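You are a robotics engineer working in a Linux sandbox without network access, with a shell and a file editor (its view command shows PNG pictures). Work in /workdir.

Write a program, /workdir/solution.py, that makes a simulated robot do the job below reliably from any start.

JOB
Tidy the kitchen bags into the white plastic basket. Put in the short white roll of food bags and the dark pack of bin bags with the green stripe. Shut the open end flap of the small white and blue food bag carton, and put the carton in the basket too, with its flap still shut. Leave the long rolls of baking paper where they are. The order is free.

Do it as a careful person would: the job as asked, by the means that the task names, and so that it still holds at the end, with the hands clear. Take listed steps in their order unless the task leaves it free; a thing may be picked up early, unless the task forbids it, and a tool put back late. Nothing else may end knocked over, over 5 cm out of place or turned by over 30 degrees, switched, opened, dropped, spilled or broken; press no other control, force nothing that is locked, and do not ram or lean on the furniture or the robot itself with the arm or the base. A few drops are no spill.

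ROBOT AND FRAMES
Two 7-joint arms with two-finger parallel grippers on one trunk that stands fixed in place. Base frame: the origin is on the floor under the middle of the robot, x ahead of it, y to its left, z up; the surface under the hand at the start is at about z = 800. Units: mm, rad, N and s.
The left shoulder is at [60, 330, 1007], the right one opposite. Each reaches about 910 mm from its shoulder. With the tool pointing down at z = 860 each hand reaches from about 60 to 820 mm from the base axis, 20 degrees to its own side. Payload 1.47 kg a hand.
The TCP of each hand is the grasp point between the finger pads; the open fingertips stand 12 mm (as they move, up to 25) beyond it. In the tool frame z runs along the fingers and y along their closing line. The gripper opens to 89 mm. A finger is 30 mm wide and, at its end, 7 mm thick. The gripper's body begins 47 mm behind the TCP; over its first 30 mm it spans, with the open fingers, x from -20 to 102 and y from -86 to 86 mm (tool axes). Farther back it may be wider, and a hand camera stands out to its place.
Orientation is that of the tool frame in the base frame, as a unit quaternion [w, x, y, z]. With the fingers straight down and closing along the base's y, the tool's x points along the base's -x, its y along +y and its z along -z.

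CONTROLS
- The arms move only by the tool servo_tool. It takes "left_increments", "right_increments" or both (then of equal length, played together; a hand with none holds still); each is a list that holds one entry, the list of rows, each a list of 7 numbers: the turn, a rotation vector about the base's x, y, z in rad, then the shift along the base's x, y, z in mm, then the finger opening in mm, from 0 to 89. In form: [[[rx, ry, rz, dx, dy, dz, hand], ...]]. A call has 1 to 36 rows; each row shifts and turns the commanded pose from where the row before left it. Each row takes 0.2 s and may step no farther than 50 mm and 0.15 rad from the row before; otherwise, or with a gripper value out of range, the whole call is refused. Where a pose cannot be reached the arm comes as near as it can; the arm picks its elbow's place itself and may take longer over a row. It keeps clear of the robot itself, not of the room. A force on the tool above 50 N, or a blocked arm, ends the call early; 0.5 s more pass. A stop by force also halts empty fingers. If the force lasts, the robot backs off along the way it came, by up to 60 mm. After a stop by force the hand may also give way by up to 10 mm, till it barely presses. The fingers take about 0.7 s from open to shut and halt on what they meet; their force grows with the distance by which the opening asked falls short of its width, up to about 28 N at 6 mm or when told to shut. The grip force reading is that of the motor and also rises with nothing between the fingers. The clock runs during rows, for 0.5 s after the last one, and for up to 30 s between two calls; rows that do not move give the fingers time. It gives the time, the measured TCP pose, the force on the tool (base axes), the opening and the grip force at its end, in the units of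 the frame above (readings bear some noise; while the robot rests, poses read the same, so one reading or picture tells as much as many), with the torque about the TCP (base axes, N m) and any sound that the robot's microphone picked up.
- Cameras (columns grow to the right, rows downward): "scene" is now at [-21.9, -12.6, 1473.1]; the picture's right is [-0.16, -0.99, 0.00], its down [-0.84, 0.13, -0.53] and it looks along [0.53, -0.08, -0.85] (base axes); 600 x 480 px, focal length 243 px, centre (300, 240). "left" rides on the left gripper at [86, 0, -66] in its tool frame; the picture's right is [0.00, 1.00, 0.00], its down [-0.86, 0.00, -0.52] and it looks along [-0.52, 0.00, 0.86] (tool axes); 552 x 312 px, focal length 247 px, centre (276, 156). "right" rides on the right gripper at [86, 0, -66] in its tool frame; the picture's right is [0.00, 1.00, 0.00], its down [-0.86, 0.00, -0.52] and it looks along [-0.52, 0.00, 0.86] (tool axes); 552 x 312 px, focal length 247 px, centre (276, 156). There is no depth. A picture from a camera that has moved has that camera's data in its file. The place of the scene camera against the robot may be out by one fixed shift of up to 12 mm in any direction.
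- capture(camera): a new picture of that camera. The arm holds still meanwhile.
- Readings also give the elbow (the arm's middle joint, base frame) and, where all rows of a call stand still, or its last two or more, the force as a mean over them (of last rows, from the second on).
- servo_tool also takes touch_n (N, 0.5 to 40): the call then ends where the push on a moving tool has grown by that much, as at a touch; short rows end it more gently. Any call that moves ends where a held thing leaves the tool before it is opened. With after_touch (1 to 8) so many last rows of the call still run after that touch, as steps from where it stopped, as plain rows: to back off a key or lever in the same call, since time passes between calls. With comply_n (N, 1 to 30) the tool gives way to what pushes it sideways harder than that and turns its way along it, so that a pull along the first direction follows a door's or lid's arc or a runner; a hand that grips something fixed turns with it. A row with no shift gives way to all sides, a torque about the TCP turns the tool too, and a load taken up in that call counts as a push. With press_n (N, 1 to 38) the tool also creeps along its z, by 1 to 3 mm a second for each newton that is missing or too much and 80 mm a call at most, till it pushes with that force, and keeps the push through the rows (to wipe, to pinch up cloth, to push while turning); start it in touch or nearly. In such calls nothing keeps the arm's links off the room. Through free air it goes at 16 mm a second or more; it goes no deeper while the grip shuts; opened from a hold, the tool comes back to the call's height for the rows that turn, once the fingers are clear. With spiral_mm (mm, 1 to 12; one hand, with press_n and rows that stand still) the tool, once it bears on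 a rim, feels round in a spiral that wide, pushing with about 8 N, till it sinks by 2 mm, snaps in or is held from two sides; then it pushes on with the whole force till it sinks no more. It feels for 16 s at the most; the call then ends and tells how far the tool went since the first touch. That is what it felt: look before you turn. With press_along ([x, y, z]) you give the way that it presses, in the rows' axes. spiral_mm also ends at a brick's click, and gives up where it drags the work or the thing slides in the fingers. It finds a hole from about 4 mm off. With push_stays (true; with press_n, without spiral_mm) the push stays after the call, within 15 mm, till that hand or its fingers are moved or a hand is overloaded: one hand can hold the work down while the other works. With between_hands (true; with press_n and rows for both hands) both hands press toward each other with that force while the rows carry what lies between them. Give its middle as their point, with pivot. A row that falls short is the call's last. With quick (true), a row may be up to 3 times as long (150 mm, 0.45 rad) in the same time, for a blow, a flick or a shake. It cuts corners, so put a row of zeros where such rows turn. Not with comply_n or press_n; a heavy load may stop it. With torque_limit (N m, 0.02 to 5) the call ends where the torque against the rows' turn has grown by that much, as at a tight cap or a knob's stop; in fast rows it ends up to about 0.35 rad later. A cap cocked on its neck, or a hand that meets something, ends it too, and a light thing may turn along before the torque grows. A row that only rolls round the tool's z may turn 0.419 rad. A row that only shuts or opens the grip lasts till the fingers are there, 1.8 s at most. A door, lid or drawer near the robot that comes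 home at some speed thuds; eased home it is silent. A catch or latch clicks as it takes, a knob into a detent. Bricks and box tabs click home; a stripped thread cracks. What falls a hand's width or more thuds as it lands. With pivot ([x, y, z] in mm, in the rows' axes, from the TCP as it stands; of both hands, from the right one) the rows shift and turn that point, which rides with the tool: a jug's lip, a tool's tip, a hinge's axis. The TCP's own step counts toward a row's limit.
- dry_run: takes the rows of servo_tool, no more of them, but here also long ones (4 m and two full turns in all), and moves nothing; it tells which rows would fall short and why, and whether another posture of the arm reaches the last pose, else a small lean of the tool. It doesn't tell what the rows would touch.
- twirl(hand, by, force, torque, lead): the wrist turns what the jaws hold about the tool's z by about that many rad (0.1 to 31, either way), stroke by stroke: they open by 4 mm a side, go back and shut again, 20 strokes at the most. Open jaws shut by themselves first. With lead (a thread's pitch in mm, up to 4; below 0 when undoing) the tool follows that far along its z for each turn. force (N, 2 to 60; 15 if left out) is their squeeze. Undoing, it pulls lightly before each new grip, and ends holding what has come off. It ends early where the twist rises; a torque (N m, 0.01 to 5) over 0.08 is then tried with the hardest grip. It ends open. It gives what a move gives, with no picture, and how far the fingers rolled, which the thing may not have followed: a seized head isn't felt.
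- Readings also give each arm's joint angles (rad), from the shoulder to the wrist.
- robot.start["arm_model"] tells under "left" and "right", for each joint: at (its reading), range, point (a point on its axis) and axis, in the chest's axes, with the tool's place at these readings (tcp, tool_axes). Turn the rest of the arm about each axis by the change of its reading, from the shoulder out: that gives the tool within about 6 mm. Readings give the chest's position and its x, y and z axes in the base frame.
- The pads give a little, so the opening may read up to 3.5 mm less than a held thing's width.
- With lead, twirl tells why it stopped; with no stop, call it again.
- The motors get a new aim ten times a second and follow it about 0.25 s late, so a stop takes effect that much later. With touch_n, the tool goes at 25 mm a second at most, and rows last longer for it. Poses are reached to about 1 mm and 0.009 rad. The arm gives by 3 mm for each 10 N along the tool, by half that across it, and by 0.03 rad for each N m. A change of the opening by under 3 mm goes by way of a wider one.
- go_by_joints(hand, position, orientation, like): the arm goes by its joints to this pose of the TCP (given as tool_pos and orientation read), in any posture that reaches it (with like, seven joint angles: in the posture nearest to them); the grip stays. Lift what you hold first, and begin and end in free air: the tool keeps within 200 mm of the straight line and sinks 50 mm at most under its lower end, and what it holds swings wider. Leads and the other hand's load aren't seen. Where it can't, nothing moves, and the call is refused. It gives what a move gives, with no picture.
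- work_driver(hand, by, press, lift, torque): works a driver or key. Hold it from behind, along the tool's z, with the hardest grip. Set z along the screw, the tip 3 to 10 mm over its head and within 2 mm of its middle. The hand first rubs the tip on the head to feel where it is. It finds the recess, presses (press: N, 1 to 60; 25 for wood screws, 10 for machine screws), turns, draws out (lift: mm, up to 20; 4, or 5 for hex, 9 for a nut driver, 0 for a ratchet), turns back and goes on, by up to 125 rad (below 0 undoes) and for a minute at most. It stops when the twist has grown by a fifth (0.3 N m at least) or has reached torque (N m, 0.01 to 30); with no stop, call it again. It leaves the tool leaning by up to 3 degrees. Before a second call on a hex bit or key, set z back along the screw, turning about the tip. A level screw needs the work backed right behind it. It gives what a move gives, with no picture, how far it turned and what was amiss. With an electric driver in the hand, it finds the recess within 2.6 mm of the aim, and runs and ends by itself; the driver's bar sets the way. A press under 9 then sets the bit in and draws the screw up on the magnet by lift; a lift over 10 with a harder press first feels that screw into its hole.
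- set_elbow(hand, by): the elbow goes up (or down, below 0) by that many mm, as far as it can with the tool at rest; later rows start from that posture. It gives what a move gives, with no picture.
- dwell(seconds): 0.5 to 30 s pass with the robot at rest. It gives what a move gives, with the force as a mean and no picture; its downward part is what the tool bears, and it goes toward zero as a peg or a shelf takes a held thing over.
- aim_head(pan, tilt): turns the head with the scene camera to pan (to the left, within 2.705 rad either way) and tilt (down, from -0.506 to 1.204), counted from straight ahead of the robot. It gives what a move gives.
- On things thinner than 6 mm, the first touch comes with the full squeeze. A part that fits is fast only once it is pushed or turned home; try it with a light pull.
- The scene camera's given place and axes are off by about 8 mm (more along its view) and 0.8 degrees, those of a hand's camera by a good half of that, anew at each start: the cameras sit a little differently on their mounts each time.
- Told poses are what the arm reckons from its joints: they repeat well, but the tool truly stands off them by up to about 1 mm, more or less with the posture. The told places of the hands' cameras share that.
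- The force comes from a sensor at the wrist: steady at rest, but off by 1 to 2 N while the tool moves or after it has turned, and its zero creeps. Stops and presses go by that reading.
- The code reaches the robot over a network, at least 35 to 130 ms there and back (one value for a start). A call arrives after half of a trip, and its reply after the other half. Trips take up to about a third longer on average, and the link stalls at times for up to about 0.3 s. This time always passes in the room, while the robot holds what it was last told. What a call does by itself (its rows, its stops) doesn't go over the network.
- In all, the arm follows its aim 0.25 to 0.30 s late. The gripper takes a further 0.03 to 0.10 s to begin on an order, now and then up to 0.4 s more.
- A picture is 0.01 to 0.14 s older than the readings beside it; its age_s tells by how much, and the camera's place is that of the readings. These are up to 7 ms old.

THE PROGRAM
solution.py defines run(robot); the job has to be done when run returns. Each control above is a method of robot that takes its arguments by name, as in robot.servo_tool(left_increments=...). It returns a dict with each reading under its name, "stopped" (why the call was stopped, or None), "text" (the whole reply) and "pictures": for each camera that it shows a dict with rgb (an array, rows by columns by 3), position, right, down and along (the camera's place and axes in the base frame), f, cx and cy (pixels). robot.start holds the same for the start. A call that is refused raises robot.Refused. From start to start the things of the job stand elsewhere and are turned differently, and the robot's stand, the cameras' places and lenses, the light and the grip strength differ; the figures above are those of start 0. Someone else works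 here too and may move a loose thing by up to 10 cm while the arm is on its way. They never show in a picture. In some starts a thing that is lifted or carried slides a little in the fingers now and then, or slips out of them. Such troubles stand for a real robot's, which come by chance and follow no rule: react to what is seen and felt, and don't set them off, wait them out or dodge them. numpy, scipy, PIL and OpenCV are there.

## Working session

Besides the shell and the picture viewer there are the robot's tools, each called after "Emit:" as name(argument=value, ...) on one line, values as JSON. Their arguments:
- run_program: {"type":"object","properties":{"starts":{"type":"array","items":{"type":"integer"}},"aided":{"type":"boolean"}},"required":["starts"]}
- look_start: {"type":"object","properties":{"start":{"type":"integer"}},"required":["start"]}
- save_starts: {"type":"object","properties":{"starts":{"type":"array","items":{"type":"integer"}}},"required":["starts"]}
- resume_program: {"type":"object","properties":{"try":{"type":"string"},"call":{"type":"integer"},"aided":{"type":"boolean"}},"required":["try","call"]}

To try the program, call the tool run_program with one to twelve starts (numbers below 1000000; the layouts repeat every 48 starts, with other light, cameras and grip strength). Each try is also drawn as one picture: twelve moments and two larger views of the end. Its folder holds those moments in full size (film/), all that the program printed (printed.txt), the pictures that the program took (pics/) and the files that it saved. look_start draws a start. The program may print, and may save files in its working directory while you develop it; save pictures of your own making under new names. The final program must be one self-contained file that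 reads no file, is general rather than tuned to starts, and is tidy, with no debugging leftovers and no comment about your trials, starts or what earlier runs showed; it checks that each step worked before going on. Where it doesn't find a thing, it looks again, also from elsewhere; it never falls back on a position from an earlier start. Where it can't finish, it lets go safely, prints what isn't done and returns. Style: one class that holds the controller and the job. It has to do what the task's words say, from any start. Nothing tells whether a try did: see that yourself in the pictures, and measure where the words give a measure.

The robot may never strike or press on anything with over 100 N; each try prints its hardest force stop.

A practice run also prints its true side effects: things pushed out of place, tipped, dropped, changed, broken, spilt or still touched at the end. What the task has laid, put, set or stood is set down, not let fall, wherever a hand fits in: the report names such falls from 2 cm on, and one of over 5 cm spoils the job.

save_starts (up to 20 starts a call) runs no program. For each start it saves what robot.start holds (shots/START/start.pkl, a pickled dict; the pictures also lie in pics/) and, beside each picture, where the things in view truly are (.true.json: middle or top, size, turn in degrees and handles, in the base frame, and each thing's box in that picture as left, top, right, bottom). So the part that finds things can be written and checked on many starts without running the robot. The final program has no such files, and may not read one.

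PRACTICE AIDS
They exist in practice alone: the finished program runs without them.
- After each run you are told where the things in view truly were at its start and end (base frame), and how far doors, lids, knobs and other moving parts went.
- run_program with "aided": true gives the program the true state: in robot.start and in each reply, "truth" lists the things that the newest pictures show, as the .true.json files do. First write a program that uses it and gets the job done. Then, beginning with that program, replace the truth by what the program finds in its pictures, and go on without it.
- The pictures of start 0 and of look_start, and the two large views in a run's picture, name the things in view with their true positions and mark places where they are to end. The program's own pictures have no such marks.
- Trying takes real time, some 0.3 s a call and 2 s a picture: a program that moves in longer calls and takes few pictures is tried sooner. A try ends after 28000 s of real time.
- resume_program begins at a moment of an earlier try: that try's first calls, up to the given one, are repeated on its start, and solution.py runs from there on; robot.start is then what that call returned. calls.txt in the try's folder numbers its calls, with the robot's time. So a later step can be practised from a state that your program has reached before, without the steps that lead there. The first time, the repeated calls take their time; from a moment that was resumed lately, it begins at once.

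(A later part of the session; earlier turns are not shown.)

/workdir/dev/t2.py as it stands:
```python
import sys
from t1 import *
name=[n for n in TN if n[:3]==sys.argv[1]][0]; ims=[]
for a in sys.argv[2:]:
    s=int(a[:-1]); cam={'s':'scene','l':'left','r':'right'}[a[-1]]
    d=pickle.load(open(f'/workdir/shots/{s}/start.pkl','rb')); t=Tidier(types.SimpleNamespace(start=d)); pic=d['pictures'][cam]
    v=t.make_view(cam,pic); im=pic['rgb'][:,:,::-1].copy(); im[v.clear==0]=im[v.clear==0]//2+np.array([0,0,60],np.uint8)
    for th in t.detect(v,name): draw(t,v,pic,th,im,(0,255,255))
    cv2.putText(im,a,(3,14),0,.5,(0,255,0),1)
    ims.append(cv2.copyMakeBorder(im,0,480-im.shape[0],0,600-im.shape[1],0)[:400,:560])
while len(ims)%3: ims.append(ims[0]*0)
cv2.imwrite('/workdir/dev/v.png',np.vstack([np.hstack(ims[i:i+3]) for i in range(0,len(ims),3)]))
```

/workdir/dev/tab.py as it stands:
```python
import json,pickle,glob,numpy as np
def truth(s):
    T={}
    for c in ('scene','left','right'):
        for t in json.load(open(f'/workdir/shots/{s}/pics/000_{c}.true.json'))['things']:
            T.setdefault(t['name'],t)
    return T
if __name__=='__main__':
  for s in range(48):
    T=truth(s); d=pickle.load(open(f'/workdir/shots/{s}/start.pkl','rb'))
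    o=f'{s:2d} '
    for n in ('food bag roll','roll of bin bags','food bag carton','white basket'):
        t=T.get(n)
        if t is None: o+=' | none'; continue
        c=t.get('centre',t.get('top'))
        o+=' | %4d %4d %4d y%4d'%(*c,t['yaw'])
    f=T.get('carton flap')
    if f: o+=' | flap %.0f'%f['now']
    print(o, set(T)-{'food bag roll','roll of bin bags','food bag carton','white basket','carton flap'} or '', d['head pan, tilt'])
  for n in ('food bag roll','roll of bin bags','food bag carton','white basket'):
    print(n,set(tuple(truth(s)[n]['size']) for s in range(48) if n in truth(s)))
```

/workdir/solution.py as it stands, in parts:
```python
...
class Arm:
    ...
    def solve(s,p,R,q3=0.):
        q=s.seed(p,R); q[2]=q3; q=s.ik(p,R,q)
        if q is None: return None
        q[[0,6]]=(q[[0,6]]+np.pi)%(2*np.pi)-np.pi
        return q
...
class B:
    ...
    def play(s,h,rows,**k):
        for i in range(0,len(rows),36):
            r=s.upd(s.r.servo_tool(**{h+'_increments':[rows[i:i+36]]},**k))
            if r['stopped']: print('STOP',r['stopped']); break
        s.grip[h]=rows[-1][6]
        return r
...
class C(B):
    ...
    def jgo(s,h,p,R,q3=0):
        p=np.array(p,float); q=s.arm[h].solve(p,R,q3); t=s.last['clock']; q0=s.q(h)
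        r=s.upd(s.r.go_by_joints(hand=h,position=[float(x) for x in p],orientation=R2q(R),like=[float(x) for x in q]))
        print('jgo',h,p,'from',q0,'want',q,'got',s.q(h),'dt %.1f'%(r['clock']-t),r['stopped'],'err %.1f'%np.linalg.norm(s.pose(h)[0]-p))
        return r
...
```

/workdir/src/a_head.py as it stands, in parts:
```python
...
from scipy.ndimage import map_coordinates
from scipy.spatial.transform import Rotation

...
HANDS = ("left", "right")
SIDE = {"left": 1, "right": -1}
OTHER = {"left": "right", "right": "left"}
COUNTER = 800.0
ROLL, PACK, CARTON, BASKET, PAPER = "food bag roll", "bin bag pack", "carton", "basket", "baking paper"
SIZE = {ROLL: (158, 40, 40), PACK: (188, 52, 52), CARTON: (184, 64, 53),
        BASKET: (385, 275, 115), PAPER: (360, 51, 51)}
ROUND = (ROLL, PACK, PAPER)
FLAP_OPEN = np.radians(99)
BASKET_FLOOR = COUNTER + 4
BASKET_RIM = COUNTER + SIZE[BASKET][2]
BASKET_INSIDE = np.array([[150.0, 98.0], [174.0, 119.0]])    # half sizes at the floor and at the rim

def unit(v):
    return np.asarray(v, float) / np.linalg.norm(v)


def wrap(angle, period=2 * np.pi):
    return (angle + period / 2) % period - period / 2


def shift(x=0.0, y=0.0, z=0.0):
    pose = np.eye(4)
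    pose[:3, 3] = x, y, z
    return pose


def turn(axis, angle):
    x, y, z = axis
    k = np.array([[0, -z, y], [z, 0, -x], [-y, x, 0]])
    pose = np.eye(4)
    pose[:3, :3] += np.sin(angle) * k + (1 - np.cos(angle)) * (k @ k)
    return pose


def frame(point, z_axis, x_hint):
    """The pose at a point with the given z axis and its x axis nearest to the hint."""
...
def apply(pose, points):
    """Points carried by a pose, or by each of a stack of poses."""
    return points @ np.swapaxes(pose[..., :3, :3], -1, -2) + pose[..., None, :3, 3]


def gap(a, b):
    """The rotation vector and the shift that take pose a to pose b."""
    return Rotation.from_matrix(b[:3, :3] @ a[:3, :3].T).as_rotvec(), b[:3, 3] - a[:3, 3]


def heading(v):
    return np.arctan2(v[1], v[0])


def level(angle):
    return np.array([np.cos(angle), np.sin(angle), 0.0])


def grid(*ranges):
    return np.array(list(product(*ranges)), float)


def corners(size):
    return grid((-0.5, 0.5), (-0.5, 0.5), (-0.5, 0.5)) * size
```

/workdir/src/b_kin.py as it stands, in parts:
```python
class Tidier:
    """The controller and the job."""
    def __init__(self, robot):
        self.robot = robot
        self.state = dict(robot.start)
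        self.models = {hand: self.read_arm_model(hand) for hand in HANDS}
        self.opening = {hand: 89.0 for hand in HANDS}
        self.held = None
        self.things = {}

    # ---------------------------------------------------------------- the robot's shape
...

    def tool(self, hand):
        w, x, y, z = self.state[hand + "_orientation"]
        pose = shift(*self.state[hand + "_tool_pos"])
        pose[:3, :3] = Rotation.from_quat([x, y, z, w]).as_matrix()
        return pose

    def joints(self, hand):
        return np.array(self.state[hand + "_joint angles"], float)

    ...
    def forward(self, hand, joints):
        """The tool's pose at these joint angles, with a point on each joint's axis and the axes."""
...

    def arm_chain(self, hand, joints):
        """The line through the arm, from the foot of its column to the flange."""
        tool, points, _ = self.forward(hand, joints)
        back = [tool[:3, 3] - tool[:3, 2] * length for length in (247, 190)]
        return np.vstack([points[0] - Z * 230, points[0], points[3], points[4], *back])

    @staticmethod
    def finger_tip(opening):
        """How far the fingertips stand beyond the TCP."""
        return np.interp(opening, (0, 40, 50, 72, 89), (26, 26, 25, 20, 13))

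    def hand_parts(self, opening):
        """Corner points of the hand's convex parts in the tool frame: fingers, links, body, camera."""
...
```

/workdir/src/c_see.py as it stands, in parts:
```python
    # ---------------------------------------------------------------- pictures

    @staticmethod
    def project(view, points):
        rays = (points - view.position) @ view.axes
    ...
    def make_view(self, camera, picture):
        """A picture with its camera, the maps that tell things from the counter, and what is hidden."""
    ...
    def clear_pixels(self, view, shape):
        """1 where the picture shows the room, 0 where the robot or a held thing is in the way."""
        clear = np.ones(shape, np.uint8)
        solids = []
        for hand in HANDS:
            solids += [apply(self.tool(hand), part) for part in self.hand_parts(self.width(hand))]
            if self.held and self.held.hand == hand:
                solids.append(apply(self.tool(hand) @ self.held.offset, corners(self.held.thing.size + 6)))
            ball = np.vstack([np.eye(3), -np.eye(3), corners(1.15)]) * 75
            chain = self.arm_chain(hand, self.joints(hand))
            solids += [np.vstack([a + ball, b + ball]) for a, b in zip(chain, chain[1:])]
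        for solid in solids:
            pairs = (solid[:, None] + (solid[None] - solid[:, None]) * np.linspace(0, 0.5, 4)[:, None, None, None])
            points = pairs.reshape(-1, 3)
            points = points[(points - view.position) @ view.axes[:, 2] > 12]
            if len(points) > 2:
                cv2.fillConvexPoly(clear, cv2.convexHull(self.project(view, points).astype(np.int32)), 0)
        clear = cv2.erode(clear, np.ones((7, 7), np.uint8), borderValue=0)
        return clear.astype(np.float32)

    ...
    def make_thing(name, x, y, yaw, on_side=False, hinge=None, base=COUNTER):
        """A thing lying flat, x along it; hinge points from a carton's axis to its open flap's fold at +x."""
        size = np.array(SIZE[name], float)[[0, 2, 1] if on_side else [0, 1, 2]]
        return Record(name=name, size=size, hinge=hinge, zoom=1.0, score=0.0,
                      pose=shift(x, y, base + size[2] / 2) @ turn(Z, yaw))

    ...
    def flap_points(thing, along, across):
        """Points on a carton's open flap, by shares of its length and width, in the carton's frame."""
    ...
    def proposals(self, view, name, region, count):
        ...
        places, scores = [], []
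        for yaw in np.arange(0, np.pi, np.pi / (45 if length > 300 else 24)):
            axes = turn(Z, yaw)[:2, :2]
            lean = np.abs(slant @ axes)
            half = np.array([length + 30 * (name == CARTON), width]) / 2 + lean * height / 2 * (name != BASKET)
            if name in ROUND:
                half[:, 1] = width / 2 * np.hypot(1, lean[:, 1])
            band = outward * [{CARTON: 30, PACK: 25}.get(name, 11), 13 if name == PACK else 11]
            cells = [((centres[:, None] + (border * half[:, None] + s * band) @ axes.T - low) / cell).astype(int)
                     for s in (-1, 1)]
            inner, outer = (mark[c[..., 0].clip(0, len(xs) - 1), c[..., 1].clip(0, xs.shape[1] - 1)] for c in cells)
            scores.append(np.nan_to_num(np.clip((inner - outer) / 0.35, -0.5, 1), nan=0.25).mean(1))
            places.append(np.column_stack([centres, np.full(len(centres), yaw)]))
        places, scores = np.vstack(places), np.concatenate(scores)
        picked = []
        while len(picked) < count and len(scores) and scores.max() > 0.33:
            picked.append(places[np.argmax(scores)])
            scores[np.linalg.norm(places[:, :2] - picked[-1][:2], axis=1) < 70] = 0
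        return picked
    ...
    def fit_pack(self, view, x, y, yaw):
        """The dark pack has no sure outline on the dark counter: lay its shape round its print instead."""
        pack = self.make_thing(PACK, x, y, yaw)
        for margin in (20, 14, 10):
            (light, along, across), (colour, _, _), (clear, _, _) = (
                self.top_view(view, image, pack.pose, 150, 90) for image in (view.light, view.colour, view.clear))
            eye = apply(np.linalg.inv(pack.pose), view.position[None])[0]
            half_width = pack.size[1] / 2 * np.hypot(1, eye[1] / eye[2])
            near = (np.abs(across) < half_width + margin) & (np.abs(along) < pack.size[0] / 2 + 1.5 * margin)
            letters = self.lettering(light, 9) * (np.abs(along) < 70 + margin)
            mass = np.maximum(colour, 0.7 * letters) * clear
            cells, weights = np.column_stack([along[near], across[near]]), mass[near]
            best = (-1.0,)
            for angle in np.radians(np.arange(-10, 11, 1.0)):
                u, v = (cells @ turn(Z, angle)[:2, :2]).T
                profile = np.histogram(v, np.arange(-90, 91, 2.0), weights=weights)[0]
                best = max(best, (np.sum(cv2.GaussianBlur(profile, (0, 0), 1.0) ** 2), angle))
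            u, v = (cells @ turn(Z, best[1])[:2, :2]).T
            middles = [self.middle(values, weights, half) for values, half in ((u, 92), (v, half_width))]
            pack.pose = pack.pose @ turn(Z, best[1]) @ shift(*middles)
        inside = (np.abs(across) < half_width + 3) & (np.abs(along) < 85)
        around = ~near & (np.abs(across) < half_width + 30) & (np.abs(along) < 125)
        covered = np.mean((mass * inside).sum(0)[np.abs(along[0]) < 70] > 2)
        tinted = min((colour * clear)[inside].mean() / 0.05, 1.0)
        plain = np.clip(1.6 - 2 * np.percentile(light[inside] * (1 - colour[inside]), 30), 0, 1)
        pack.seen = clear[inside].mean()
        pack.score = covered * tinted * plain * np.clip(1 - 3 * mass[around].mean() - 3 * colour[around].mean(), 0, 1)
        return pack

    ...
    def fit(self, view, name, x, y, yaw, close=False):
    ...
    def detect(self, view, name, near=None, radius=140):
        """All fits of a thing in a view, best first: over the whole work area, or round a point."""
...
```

View /workdir/dev/v.png

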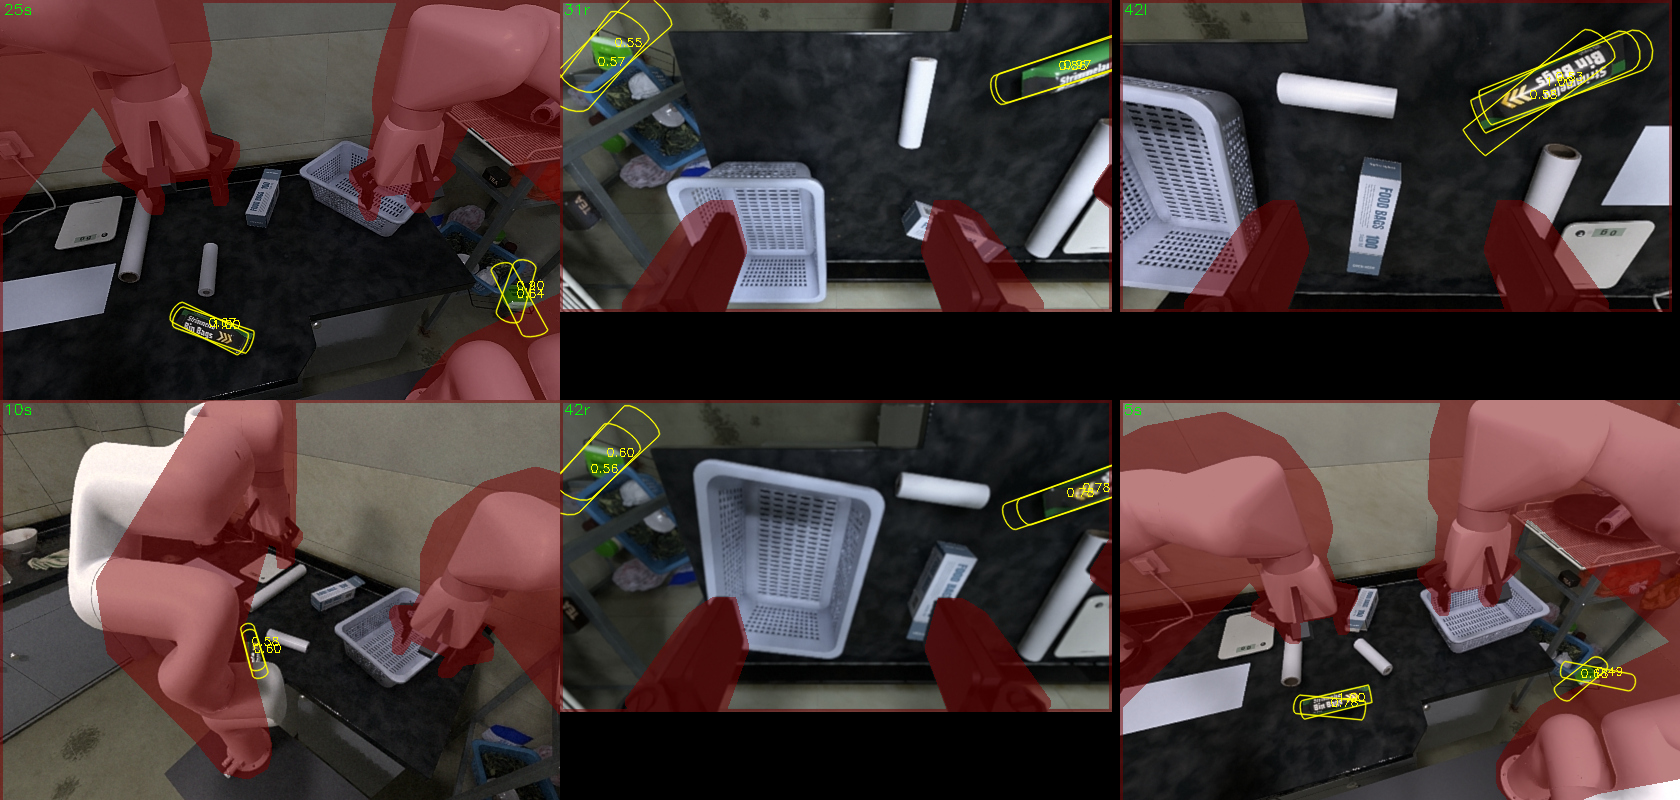

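```bash
cd /workdir; python3 - <<'E'
p='src/b_kin.py'; s=open(p).read()
a=s.index('    def arm_chain'); b=s.index('    @staticmethod\n    def finger_tip')
s=s[:a]+'''    def arm_chain(self, hand, joints):
        """A line through the arm's links, from the foot of its column to the flange."""
        tool, points, axes = self.forward(hand, joints)
        upper, fore = unit(points[2] - points[1]), unit(points[4] - points[3])
        back = [tool[:3, 3] - tool[:3, 2] * length for length in (262, 190)]
        return np.vstack([points[0] - Z * 230, points[0] - Z * 90, points[1] - axes[1] * 45, points[1] + axes[1] * 70,
                          points[1] + upper * 150, points[3] - axes[3] * 15, points[3] + axes[3] * 80,
                          points[3] + axes[3] * 70 + fore * 110, points[3] + fore * 200, points[4], *back])

'''+s[b:]
open(p,'w').write(s)
p='src/c_see.py'; s=open(p).read()
s=s.replace("corners(1.15)]) * 75","corners(1.15)]) * 66")
s=s.replace('''        pack.score = covered * tinted * plain * np.clip(1 - 3 * mass[around].mean() - 3 * colour[around].mean(), 0, 1)
''','''        alone = np.clip(1 - 3 * mass[around].mean() - 3 * colour[around].mean(), 0, 1)
        on_counter = np.clip((0.55 - np.median(light[around])) / 0.2, 0.3, 1)
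        pack.score = covered * tinted * plain * alone * on_counter
''')
s=s.replace('''        pack.seen = clear[inside].mean()
''','''        pack.seen = clear[(np.abs(across) < half_width) & (np.abs(along) < 110)].mean()
''')
open(p,'w').write(s)
E
cd dev; python3 t2.py bas 46r 38r 9r 10s 41s 24s; cp v.png v2.png; python3 t1.py bin 'range(48)';  python3 t2.py car 27s 9l 42r; python3 -c "
import cv2,numpy as np
cv2.imwrite('v.png',np.vstack([cv2.imread('v2.png'),cv2.imread('v.png')[:320]]))"
```

```text
bin bag pack time/pic 0.13
 top bad 31s:0.89/0.75/851/22 31r:0.86/0.88/45/-2 10s:0.84/0.90/802/87 10s:0.78/0.83/785/87 42r:0.78/0.82/69/-4 18r:0.77/0.97/34/25 38l:0.77/0.84/64/-11 0l:0.75/0.89/37/21 5s:0.75/1.00/30/-20 40s:0.74/0.75/805/57 16s:0.73/0.89/7/18 10s:0.72/0.80/88/-1
 low good 42l:0.53/1.00/16/-4 14s:0.58/1.00/20/-7 36l:0.63/1.00/18/-12 17s:0.67/1.00/22/-3 30r:0.68/0.95/10/-11 28l:0.71/1.00/22/0 21l:0.72/1.00/24/-5 34l:0.72/1.00/41/8 17l:0.75/0.87/27/8 30l:0.77/1.00/15/-1 0s:0.79/1.00/20/-1 5l:0.79/1.00/16/8
  sl 96 score med 0.98 err med 14 max 34 yaw p90 2 max 3
  lr 139 score med 0.97 err med 11 max 44 yaw p90 3 max 12
 weak/miss [(10, np.False_, '10s:0.84/0.90/802/87')]
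```

View /workdir/dev/v.png

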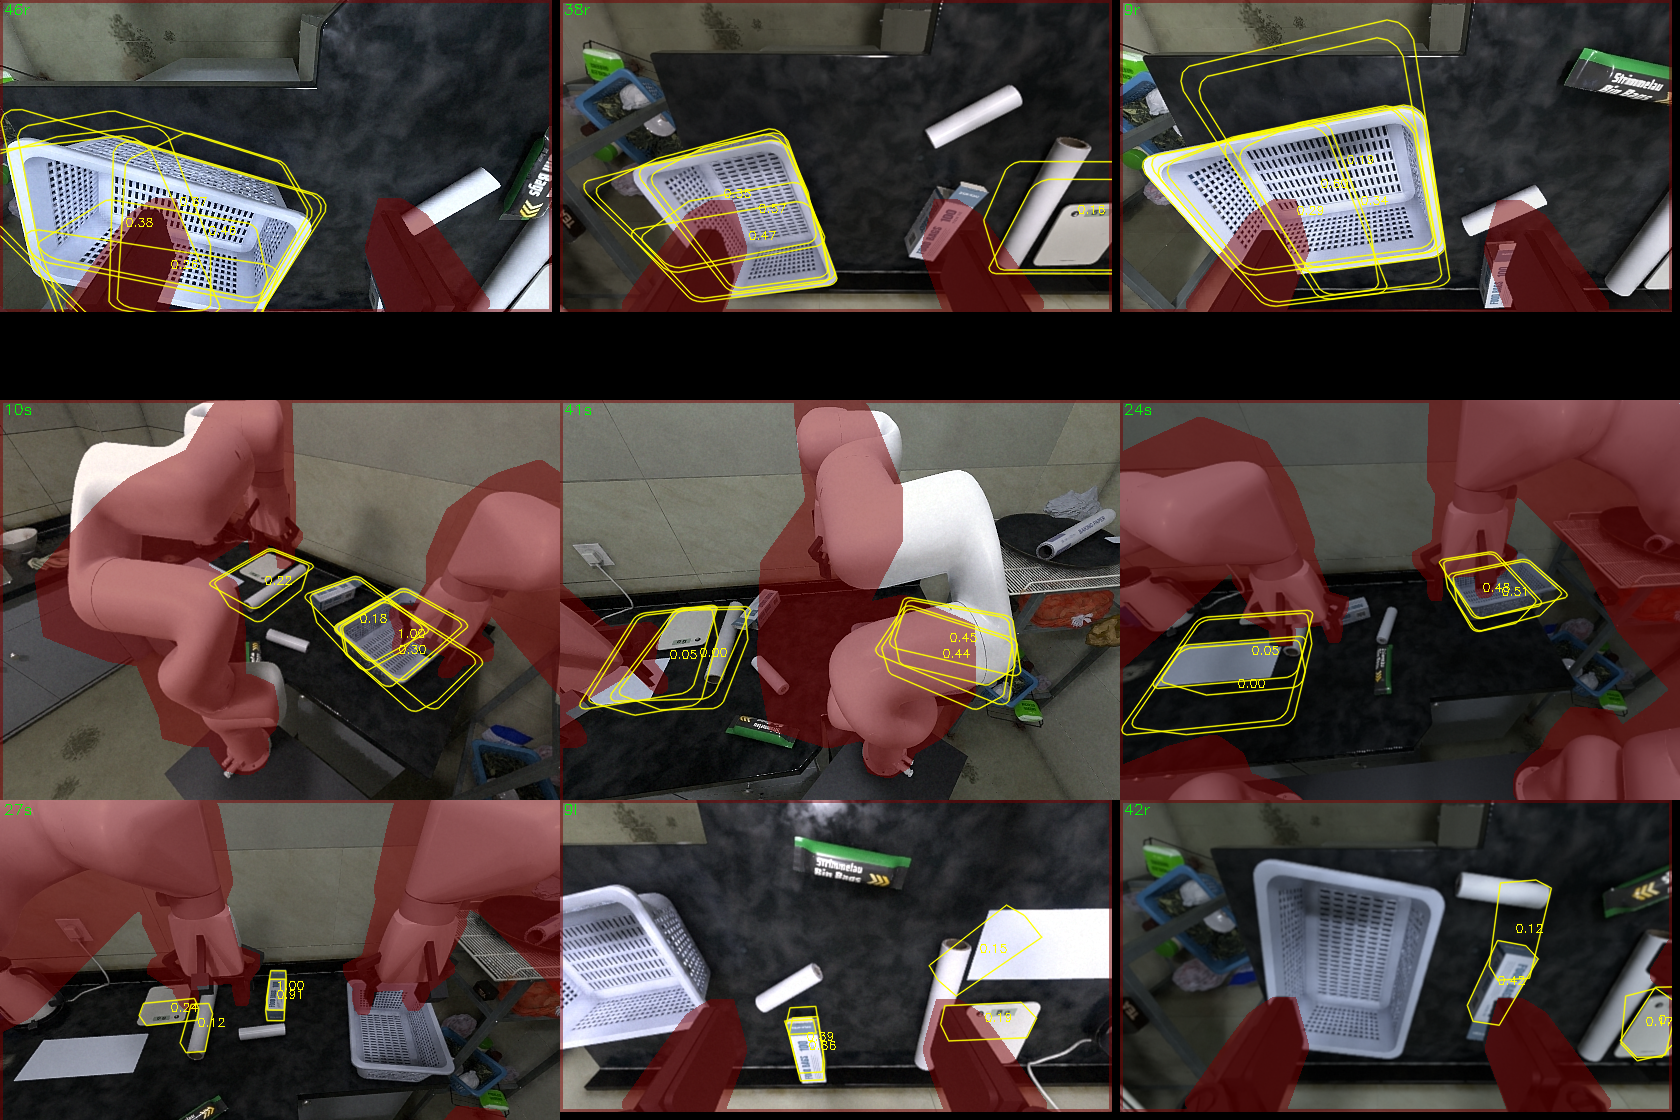

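```bash
cd /workdir; python3 - <<'E'
p='src/b_kin.py'; s=open(p).read()
a=s.index('        upper, fore = unit'); b=s.index('    @staticmethod\n    def finger_tip')
s=s[:a]+'''        upper, fore = unit(points[2] - points[1]), unit(points[4] - points[3])
        out_upper, out_fore = axes[1] * SIDE[hand], axes[3] * SIDE[hand]
        back = [tool[:3, 3] - tool[:3, 2] * length for length in (262, 190)]
        return np.vstack([points[0] - Z * 230, points[0] - Z * 90, points[1] - out_upper * 40, points[1] + out_upper * 55,
                          points[1] + upper * 150, points[3] - out_fore * 15, points[3] + out_fore * 85,
                          points[3] + out_fore * 85 + fore * 150, points[3] + fore * 200, points[4], *back])

'''+s[b:]
s+='''    def hand_points(self, opening):
        """Points over the whole hand with its camera and the wrist, in the tool frame."""
        camera = np.vstack([grid((72, 110), (-14, 14), (-98, -62)), [[55, 0, -108]]])
        wrist = np.array([[*level(k * np.pi / 4)[:2] * 48, z] for k in range(8) for z in (-170, -230)])
        parts = self.hand_parts(opening)
        middles = [(part[:, None] + part[None]).reshape(-1, 3) / 2 for part in parts[4:]]
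        sides = [(part + np.roll(part, 1, 0))[1:] / 2 for part in parts[:4]]
        return np.unique(np.vstack(parts + middles + sides + [camera, wrist]), axis=0)

    def inverse(self, hand, pose, seed=None):
        """Joint angles for a pose with the elbow straight up and room to spare in each joint, or None."""
        model = self.models[hand]
        if self.stretch(hand, pose) > 660:
            return None
        if seed is None:
            joints = np.array([0, 0.2, 0, 1.6, 0, 1.4, 0])
            joints[0] = heading(pose[:3, 3] - 200 * pose[:3, 2] - self.shoulder(hand)) * model.axes[0, 2]
            tool, _, axes = self.forward(hand, joints)
            twist = tool[:3, :3].T @ pose[:3, :3]
            joints[6] = np.arctan2(twist[1, 0] - twist[0, 1], twist[0, 0] + twist[1, 1]) * np.sign(axes[6] @ tool[:3, 2])
        else:
            joints = np.array(seed, float)
        free = [0, 1, 3, 4, 5, 6]
        for _ in range(25):
            tool, points, axes = self.forward(hand, joints)
            twist, offset = gap(tool, pose)
            error = np.append(offset / 300, twist)
            if np.linalg.norm(error) < 1e-3:
                joints[6] = wrap(joints[6]) if seed is None else joints[6]
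                inside = (joints > model.limits[:, 0] + 0.12) & (joints < model.limits[:, 1] - 0.12)
                return joints if inside.all() and joints[3] > 0.72 and joints[5] > 0.1 and abs(joints[4]) < 2.2 else None
            slopes = np.vstack([np.cross(axes, tool[:3, 3] - points).T / 300, axes.T])[:, free]
            step = slopes.T @ np.linalg.solve(slopes @ slopes.T + 1e-4 * np.eye(6), error)
            joints[free] += step * min(1.0, 0.5 / np.abs(step).max())
        return None

    def stretch(self, hand, poses):
        """About how far the wrist is from the shoulder at a pose or a stack of poses; 640 is the end."""
        axis = poses[..., :3, 2]
        wrist = poses[..., :3, 3] - 247 * axis - self.shoulder(hand)
        forearm = wrist / np.linalg.norm(wrist, axis=-1, keepdims=True) - 0.2 * Z
        sideways = forearm - axis * np.sum(forearm * axis, -1, keepdims=True)
        return np.linalg.norm(wrist - 76 * sideways / (np.linalg.norm(sideways, axis=-1, keepdims=True) + 1e-6), axis=-1)

    def strain(self, hand, poses):
        """A cost for poses near the outer or the inner end of the arm's reach."""
        stretch = self.stretch(hand, poses)
        return shortfall(642 - stretch, 35, 25) + shortfall(stretch - 110, 70, 50) + 1e3 * (stretch > 640)

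    def follows(self, hand, poses):
        """Whether the arm can go through these poses one after the other, clear of the other arm."""
        other = self.arm_points(OTHER[hand], self.joints(OTHER[hand]))
        joints = None
        for pose in poses:
            joints = self.inverse(hand, pose, joints)
            if joints is None or cdist(self.arm_points(hand, joints), other).min() < 135:
                return False
        return True

    def arm_points(self, hand, joints):
        """Points inside an arm and its hand, each about 60 mm from the surface."""
        chain = np.vstack([self.arm_chain(hand, joints), apply(self.forward(hand, joints)[0], np.array([[25, 0, -70.0]]))])
        return np.vstack([np.linspace(a, b, 3) for a, b in zip(chain, chain[1:])])

'''
open(p,'w').write(s)
p='src/a_head.py'; s=open(p).read()
s=s.replace("from scipy.spatial.transform","from scipy.spatial.distance import cdist\nfrom scipy.spatial.transform")
s=s.replace('''def corners(size):''','''def shortfall(room, wanted, scale):
    """A cost that grows where there is less room than wanted."""
    return (np.maximum(wanted - room, 0) / scale) ** 2


def corners(size):''')
s=s.replace('''BASKET_INSIDE =''','''CARRY_HEIGHT = BASKET_RIM + 35                               # of the lowest point of the hand and its load
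BASKET_INSIDE =''')
s=s.replace("ROUND = (ROLL","ITEMS = (ROLL, PACK, CARTON)\nROUND = (ROLL")
open(p,'w').write(s)
p='src/c_see.py'; s=open(p).read()
s=s.replace('''            cells = [((centres[:, None] + (border * half[:, None] + s * band) @ axes.T - low) / cell).astype(int)
                     for s in (-1, 1)]
''','''            rim = border * half[:, None]
            if name == BASKET:
                rim += outward * np.maximum(-outward * (slant @ axes)[:, None] * 85 - 30, 0)
            cells = [((centres[:, None] + (rim + s * band) @ axes.T - low) / cell).astype(int) for s in (-1, 1)]
''')
open(p,'w').write(s)
E
cat > src/d_plan.py <<'E'
    # ---------------------------------------------------------------- planning

    @staticmethod
    def distance_to(thing, points):
        """The distance of points from the upright block that a thing takes up, flap included; below 0 inside."""
        local = (points - thing.pose[:3, 3]) @ thing.pose[:3, :3]
        flap = 0 if thing.hinge is None else 26
        out = np.stack([np.abs(local[..., 0] - flap) - flap, np.abs(local[..., 1]), local[..., 2]], -1) - thing.size / 2
        return np.linalg.norm(np.maximum(out, 0), axis=-1) + np.minimum(out.max(-1), 0)

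    def room(self, points, but=()):
        """The least distance of a set of points (or of each set) from the known things and the arms' columns."""
        distances = [self.distance_to(thing, points) for name, thing in self.things.items() if name not in but]
        for hand in HANDS:
            distances.append(np.linalg.norm((points - self.shoulder(hand))[..., :2], axis=-1) - 80)
        return np.min(distances, axis=(0, -1))

    def body_points(self, thing):
        """Points over a thing's surface, in its own frame."""
        half = thing.size / 2
        if thing.name in ROUND:
            section = [level(k * np.pi / 4)[:2] * half[1] for k in range(8)]
        else:
            section = grid((-1, 0, 1), (-1, 0, 1)) * half[1:]
        points = np.array([[x, *yz] for x in np.linspace(-half[0], half[0], 7) for yz in section])
        if thing.hinge is None:
            return points
        return np.vstack([points, self.flap_points(thing, (0.5, 1), (-0.5, 0.5))])

    def raised(self, hand, pose, load=None):
        """A pose at carrying height over a given one, leaning outward as far as the reach calls for."""
        points = self.hand_points(60) if load is None else np.vstack([self.hand_points(60), load])
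        outward = level(heading(pose[:3, 3] - self.shoulder(hand)))
        for lean in np.radians((0, 6, 12, 18, 25, 32, -8, -16)):
            over = frame(pose[:3, 3], pose[:3, 2], pose[:3, 0])
            over[:3, :3] = turn(np.cross(outward, Z), lean)[:3, :3] @ pose[:3, :3]
            over[2, 3] += max(CARRY_HEIGHT - apply(over, points)[:, 2].min(), 0)
            if self.stretch(hand, over) < 630 and self.follows(hand, [pose, over]):
                return over
        return None

    def places_in_basket(self, hand, thing, offset):
        """Costs and tool poses for setting a held thing down in the basket, cheapest first."""
        basket = self.things[BASKET]
        floor = basket.pose @ shift(z=BASKET_FLOOR - basket.pose[2, 3])
        body, tool = self.body_points(thing), np.linalg.inv(offset)
        fingers = self.hand_points(thing.size[1] + 8)
        fingers = apply(tool, np.vstack([fingers, fingers[fingers[:, 2] > -75] - Z * 25]))
        more_to_come = len(self.contents) < len(ITEMS) - 1
        costs, poses = [], []
        for quarter, roll in product(range(4), (0, 8, -8, 15, -15, 22, -22, 30, -30, 37, -37)):
            if thing.name == CARTON and abs(roll) > 25:
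                continue
            lie = turn(Z, quarter * np.pi / 2) @ turn(X, np.radians(roll))
            lie[2, 3] = -apply(lie, body)[:, 2].min()
            crosswise = quarter % 2
            spots = (grid(np.arange(-126, 127, 6), (-8, 0, 8), (0,)) if crosswise else
                     grid(np.arange(-48, 49, 16), np.arange(-76, 77, 4), (0,)))
            hand_at = apply(lie, fingers)
            drop = max(-hand_at[:, 2].min(), 0)
            hand_at = hand_at[hand_at[:, 2] < BASKET_RIM - BASKET_FLOOR + 15] + spots[:, None]
            body_at = apply(lie, body) + spots[:, None]
            walls = np.minimum(self.room_in_basket(hand_at), self.room_in_basket(body_at))
            cost = shortfall(walls, 15, 5) + 1e3 * (walls < 2) + (drop / 8) ** 2
            cost += (roll / (16 if thing.name == CARTON else 28)) ** 2
            for content in self.contents.values():
                cost += np.minimum(shortfall(self.distance_to(content, body_at).min(1), 18, 7), 14)
                cost += np.minimum(shortfall(self.distance_to(content, hand_at).min(1), 8, 7), 14)
            if more_to_come and crosswise:
                cost += (126 - np.abs(spots[:, 0])) / 14
            elif more_to_come:
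                cost += (76 - np.abs(spots[:, 1])) / 10 + 3 * (thing.name == ROLL)
            at = np.repeat((floor @ lie @ tool)[None], len(spots), 0)
            at[:, :3, 3] += spots @ floor[:3, :3].T
            costs.append(cost + self.strain(hand, shift(z=40) @ at))
            poses.append(at)
        costs, poses = np.concatenate(costs), np.vstack(poses)
        order = np.argsort(costs)[:np.sum(costs < 1e3)]
        return costs[order], poses[order]

    @staticmethod
    def room_in_basket(points):
        """The least distance of each set of points from the basket's walls and rim, in the frame of its floor."""
        height = points[..., 2:] / (BASKET_RIM - BASKET_FLOOR)
        inside = BASKET_INSIDE[0] + np.minimum(height, 1) * (BASKET_INSIDE[1] - BASKET_INSIDE[0]) - np.abs(points[..., :2])
        return np.maximum(inside.min(-1), points[..., 2] + BASKET_FLOOR - BASKET_RIM).min(-1)

    def first_way_down(self, hand, thing, offset, costs, poses):
        """The cheapest of the sorted poses that the arm can come down to: cost, pose, and the pose over it."""
        load = apply(offset, self.body_points(thing))
        failed = []
        for cost, pose in zip(costs, poses):
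            if sum(np.abs(pose[:3, :3] - other[:3, :3]).max() < 0.01 for other in failed) > 2:
                continue
            over = self.raised(hand, shift(z=40) @ pose, load) if self.follows(hand, [pose]) else None
            if over is not None:
                return cost, pose, over
            failed.append(pose)
            if len(failed) > 40:
                break
        return np.inf, None, None

    def grips(self, hand, thing):
        """The grips across a lying thing that leave room for the hand, cheapest first."""
        found = []
        width = thing.size[1]
        shut = self.hand_points(width)
        rolls = (0, 10, -10, 20, -20) if thing.name in ROUND else (0,)
        alongs = (0, 15, -15, 35, -35) + ((55, -55) if thing.name == CARTON else ())
        for opening in (min(width + 36, 89), width + 18):
            fingers = self.hand_points(opening)
            both = np.vstack([fingers, shut])
            for flip, pitch, roll in product((0, np.pi), (0, 10, -10, 20, -20, 30, -30, 40, -40, 50), rolls):
                rolled = thing.pose @ turn(X, np.radians(roll))
                lean = turn(Z, flip) @ turn(Y, np.pi + np.radians(pitch))
                low = apply(rolled @ lean, both)[:, 2].min() - (thing.pose[2, 3] - thing.size[2] / 2)
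                rise = ((14 if thing.name == CARTON else 5) - low) / rolled[2, 2]
                if -apply(lean, shut)[:, 2].min() - rise < (8 if thing.name in ROUND else -8):
                    continue
                for along in alongs:
                    relative = shift(along * np.cos(flip), 0, rise) @ lean
                    pose = rolled @ relative
                    room = self.room(apply(pose, np.vstack([fingers, fingers - Z * 30])))
                    cost = ((pitch / 30) ** 2 + (roll / 20) ** 2 + (along / 40) ** 2 + shortfall(room, 18, 8)
                            + 0.5 * (pose[2, 0] < -0.1) + 0.7 * (flip != 0 and thing.hinge is not None)
                            + self.strain(hand, shift(z=40) @ pose))
                    if room > 3 and cost < 1e3:
                        found.append(Record(hand=hand, cost=cost, opening=opening, roll=np.radians(roll), pose=pose,
                                            offset=np.linalg.inv(relative), kind=(pitch, along)))
        return sorted(found, key=lambda grip: grip.cost)

    def workable(self, grip):
        poses = [grip.pose, grip.pose @ shift(z=-55), shift(z=40) @ grip.pose]
        return self.follows(grip.hand, poses) and self.raised(grip.hand, poses[2]) is not None

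    def choose_grip(self, thing):
        """The best grip that can take a thing to the basket; else the best to bring it nearer; else None."""
        options = []
        for hand in HANDS:
            grips = self.grips(hand, thing)
            places = {}
            for grip in grips:
                if hand != self.basket_hand() or grip.cost > 6 or (options and grip.cost > min(options)[0]):
                    break
                if places.get(grip.kind, 0) is not None and len(places) < 14 and self.workable(grip):
                    shut = Record(**{**vars(thing), "hinge": None})
                    ways = self.places_in_basket(hand, shut, grip.offset)
                    cost = self.first_way_down(hand, shut, grip.offset, *ways)[0]
                    places[grip.kind] = None
                    options.append((grip.cost + cost, len(options), True, grip))
            nearer = next((grip for grip in grips[:40] if self.workable(grip)), None)
            if nearer is not None:
                detour = 40 if thing.name in self.brought_nearer else 14
                options.append((nearer.cost + detour, len(options), False, nearer))
        if not options or min(options)[0] == np.inf:
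            return None
        _, _, direct, grip = min(options)
        grip.direct = direct
        return grip

    def basket_hand(self):
        basket = self.things[BASKET].pose[:3, 3]
        return min(HANDS, key=lambda hand: np.linalg.norm(basket - self.shoulder(hand)))

    def work_spots(self, reach):
        """Points round the middle of the places where things lay, so surely over the counter, and their costs."""
        steps = grid(np.arange(-reach, reach + 1, 30), np.arange(-reach, reach + 1, 30), (0,))
        steps = steps[np.linalg.norm(steps, axis=1) <= reach]
        middle = np.mean(list(self.first_places.values()), axis=0) * [1, 1, 0]
        return middle + steps, (np.linalg.norm(steps, axis=1) / 110) ** 2

    def places_on_counter(self, hand, thing, offset):
        """Costs and tool poses for setting a held thing down within easy reach of the basket's hand."""
        spots, spot_costs = self.work_spots(210)
        distance = np.linalg.norm((spots - self.shoulder(self.basket_hand()))[:, :2], axis=1)
        spot_costs += shortfall(-distance, -600, 40) + shortfall(distance, 330, 40)
        tool = np.linalg.inv(offset)
        points = np.vstack([self.body_points(thing), apply(tool, self.hand_points(89))[::2]])
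        costs, poses = [], []
        for yaw in np.arange(12) * np.pi / 6:
            lie = np.repeat((shift(z=COUNTER + thing.size[2] / 2) @ turn(Z, yaw))[None], len(spots), 0)
            lie[:, :3, 3] += spots
            room = self.room(apply(lie, points), but=[thing.name])
            costs.append(spot_costs + shortfall(room, 70, 25) + 1e3 * (room < 15) + self.strain(hand, lie @ tool))
            poses.append(lie @ tool)
        costs, poses = np.concatenate(costs), np.vstack(poses)
        order = np.argsort(costs)[:np.sum(costs < 1e3)]
        return costs[order], poses[order]

    def choose_draw(self, thing):
        """A way to draw a carton nearer with the fingertips on its top: hand, pose at the touch, shift."""
        options = []
        top = thing.pose[:3, 3] + Z * thing.size[2] / 2
        body = apply(thing.pose, self.body_points(thing))
        for hand, lean in product(HANDS, np.radians((25, 33, 40, 46, 52))):
            outward = level(heading(top - self.shoulder(hand)))
            pose = frame(top, outward * np.sin(lean) - Z * np.cos(lean), outward) @ shift(15, 0, -self.finger_tip(30))
            for swerve, length in product(np.radians((0, 15, -15, 30, -30, 45, -45)), (80, 120, 160, 200)):
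                way = -length * level(heading(outward) + swerve)
                room = self.room(body + way * np.linspace(0.2, 1, 6)[:, None, None], but=[thing.name]).min()
                left = min(np.linalg.norm((top + way - self.shoulder(h))[:2]) for h in HANDS)
                cost = (shortfall(room, 45, 15) + shortfall(-left, -650, 40) + swerve ** 2 + lean + length / 400
                        + self.strain(hand, pose))
                options.append((cost, len(options), hand, pose, way))
        for cost, _, hand, pose, way in sorted(options)[:60]:
            if cost < 1e3 and self.follows(hand, [shift(z=25) @ pose, pose, shift(*way) @ pose]):
                return hand, pose, way
        return None

    def flap_stroke(self, carton, pose, lean, twist):
        """Poses for shut fingertips that fold the flap of a carton at a pose: beside it, over it, past it, home."""
        out, hinge = pose[:3, 0], pose[:3, :3] @ carton.hinge
        fold = pose[:3, 3] + (out * carton.size[0] + hinge * (np.abs(carton.hinge) @ carton.size)) / 2
        tips = [fold + out * a + hinge * b for a, b in ((95, 50), (27, 50), (27, -34), (-10, -34))]
        axis = -out * np.cos(lean) - hinge * np.sin(lean)
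        return [frame(tip, axis, -hinge) @ turn(Z, twist) @ shift(z=-self.finger_tip(0)) for tip in tips]

    def choose_flap_stroke(self, holder, carton, offset):
        """Where to hold the carton, and the lean and twist of the other hand that shuts its flap."""
        pusher = OTHER[holder]
        spots, spot_costs = self.work_spots(180)
        tool = np.linalg.inv(offset)
        holding, pushing = apply(tool, self.hand_points(carton.size[1])), self.hand_points(0)
        options = []
        for lean, twist in product(np.radians((45, 25, 0)), np.radians((0, 90, -90, 180))):
            stroke = self.flap_stroke(carton, np.eye(4), lean, twist)
            swept = np.vstack([apply(pose, pushing) for pose in stroke])
            apart = cdist(swept, holding).min()
            height = max(CARRY_HEIGHT + carton.size[2] / 2, BASKET_RIM + 20 - swept[:, 2].min())
            for yaw in np.arange(18) * np.pi / 9:
                at = np.repeat((shift(z=height) @ turn(Z, yaw))[None], len(spots), 0)
                at[:, :3, 3] += spots
                toward = self.shoulder(pusher) - spots
                cost = (spot_costs + (wrap(np.arctan2(toward[:, 1], toward[:, 0]) - yaw) / 0.7) ** 2
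                        + self.strain(holder, at @ tool) + self.strain(pusher, at @ stroke[3])
                        + shortfall(apart, 30, 10) + 1e3 * (apart < 12) + 0.2 * abs(twist) + 2 * (0.8 - lean))
                options += [(cost[k], len(options) + n, at[k], lean, twist) for n, k in enumerate(np.argsort(cost)[:3])]
        for cost, _, at, lean, twist in sorted(options)[:150]:
            stroke = self.flap_stroke(carton, at, lean, twist)
            if cost < 1e3 and self.follows(holder, [at @ tool]) and self.follows(pusher, stroke):
                arms = [self.arm_points(h, self.inverse(h, p))[:-3] for h, p in ((holder, at @ tool), (pusher, stroke[3]))]
                if cdist(*arms).min() > 160:
                    return at @ tool, lean, twist
        raise RuntimeError("no way to reach the flap")

    def view_cost(self, hand, thing, poses):
        """A cost for hand poses by how much of a thing the hand's camera misses, and how far and aslant it sees it."""
        points = apply(thing.pose, np.vstack([corners(thing.size + [30, 30, 0]), self.body_points(thing)[::4]]))
        lens = self.lens[hand]
        rays = apply(np.linalg.inv(poses @ lens.pose), points)
        across, down = (rays[..., k] / np.maximum(rays[..., 2], 1) for k in (0, 1))
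        missed = (np.abs(across) > 1.05) | (np.abs(down) > 0.58) | ((down > 0.15) & (np.abs(across) > 0.3))
        sight = thing.pose[:3, 3] - (poses @ lens.pose)[:, :3, 3]
        distance = np.linalg.norm(sight, axis=1)
        return 8 * missed.mean(1) + distance / 250 + 4 * (1 + sight[:, 2] / distance) + self.strain(hand, poses)

    def first_reachable(self, hand, poses, costs):
        points = self.hand_points(89)
        for k in np.argsort(costs)[:60]:
            if costs[k] < 1e3 and self.room(apply(poses[k], points)) > 25 and self.follows(hand, [poses[k]]):
                return poses[k]
        raise RuntimeError("no pose to look from")

    def view_from_above(self, hand, thing):
        """A hand pose on the way from the shoulder to a thing that shows all of it."""
        sight = (thing.pose[:3, 3] - self.shoulder(hand)) * [1, 1, 0]
        distance, outward = np.linalg.norm(sight), unit(sight)
        heights = (1060, 1120, 1180) if thing.name == BASKET else (1000, 1050, 1100)
        poses = np.array([
            frame(self.shoulder(hand) * [1, 1, 0] + outward * max(distance - back, 250) + Z * height,
                  outward * np.sin(lean) - Z * np.cos(lean), outward) @ turn(Z, twist)
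            for back, height, lean, twist in product((0, 50, 100, 150, 200, 260), heights, np.radians((0, 15, 30, 42)),
                                                     np.radians(np.arange(-150, 151, 30)))])
        return self.first_reachable(hand, poses, self.view_cost(hand, thing, poses))

    def view_before_grip(self, grip, thing):
        """A pose a little back from a grip that shows the thing between the open fingers."""
        outward = level(heading(grip.pose[:3, 3] - self.shoulder(grip.hand)))
        poses, costs = [], []
        for aside, back, lean in product((0, 25, 50, 75), (110, 140, 170), (0, 0.15, 0.3, 0.45)):
            pose = grip.pose.copy()
            pose[:3, :3] = turn(np.cross(outward, Z), lean)[:3, :3] @ pose[:3, :3]
            pose = pose @ shift(aside, 0, -back)
            pose[2, 3] += max(CARRY_HEIGHT - 10 - apply(pose, self.hand_points(89))[:, 2].min(), 0)
            poses.append(pose)
            costs.append(lean + aside / 200 + 1e3 * (not self.follows(grip.hand, [grip.pose, pose])))
        poses = np.array(poses)
        return self.first_reachable(grip.hand, poses, costs + self.view_cost(grip.hand, thing, poses))

E
cat > src/e_job.py <<'E'
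    # ---------------------------------------------------------------- moving

    def call(self, control, **arguments):
        """Use a control and keep its readings; raises where a held thing has left the fingers."""
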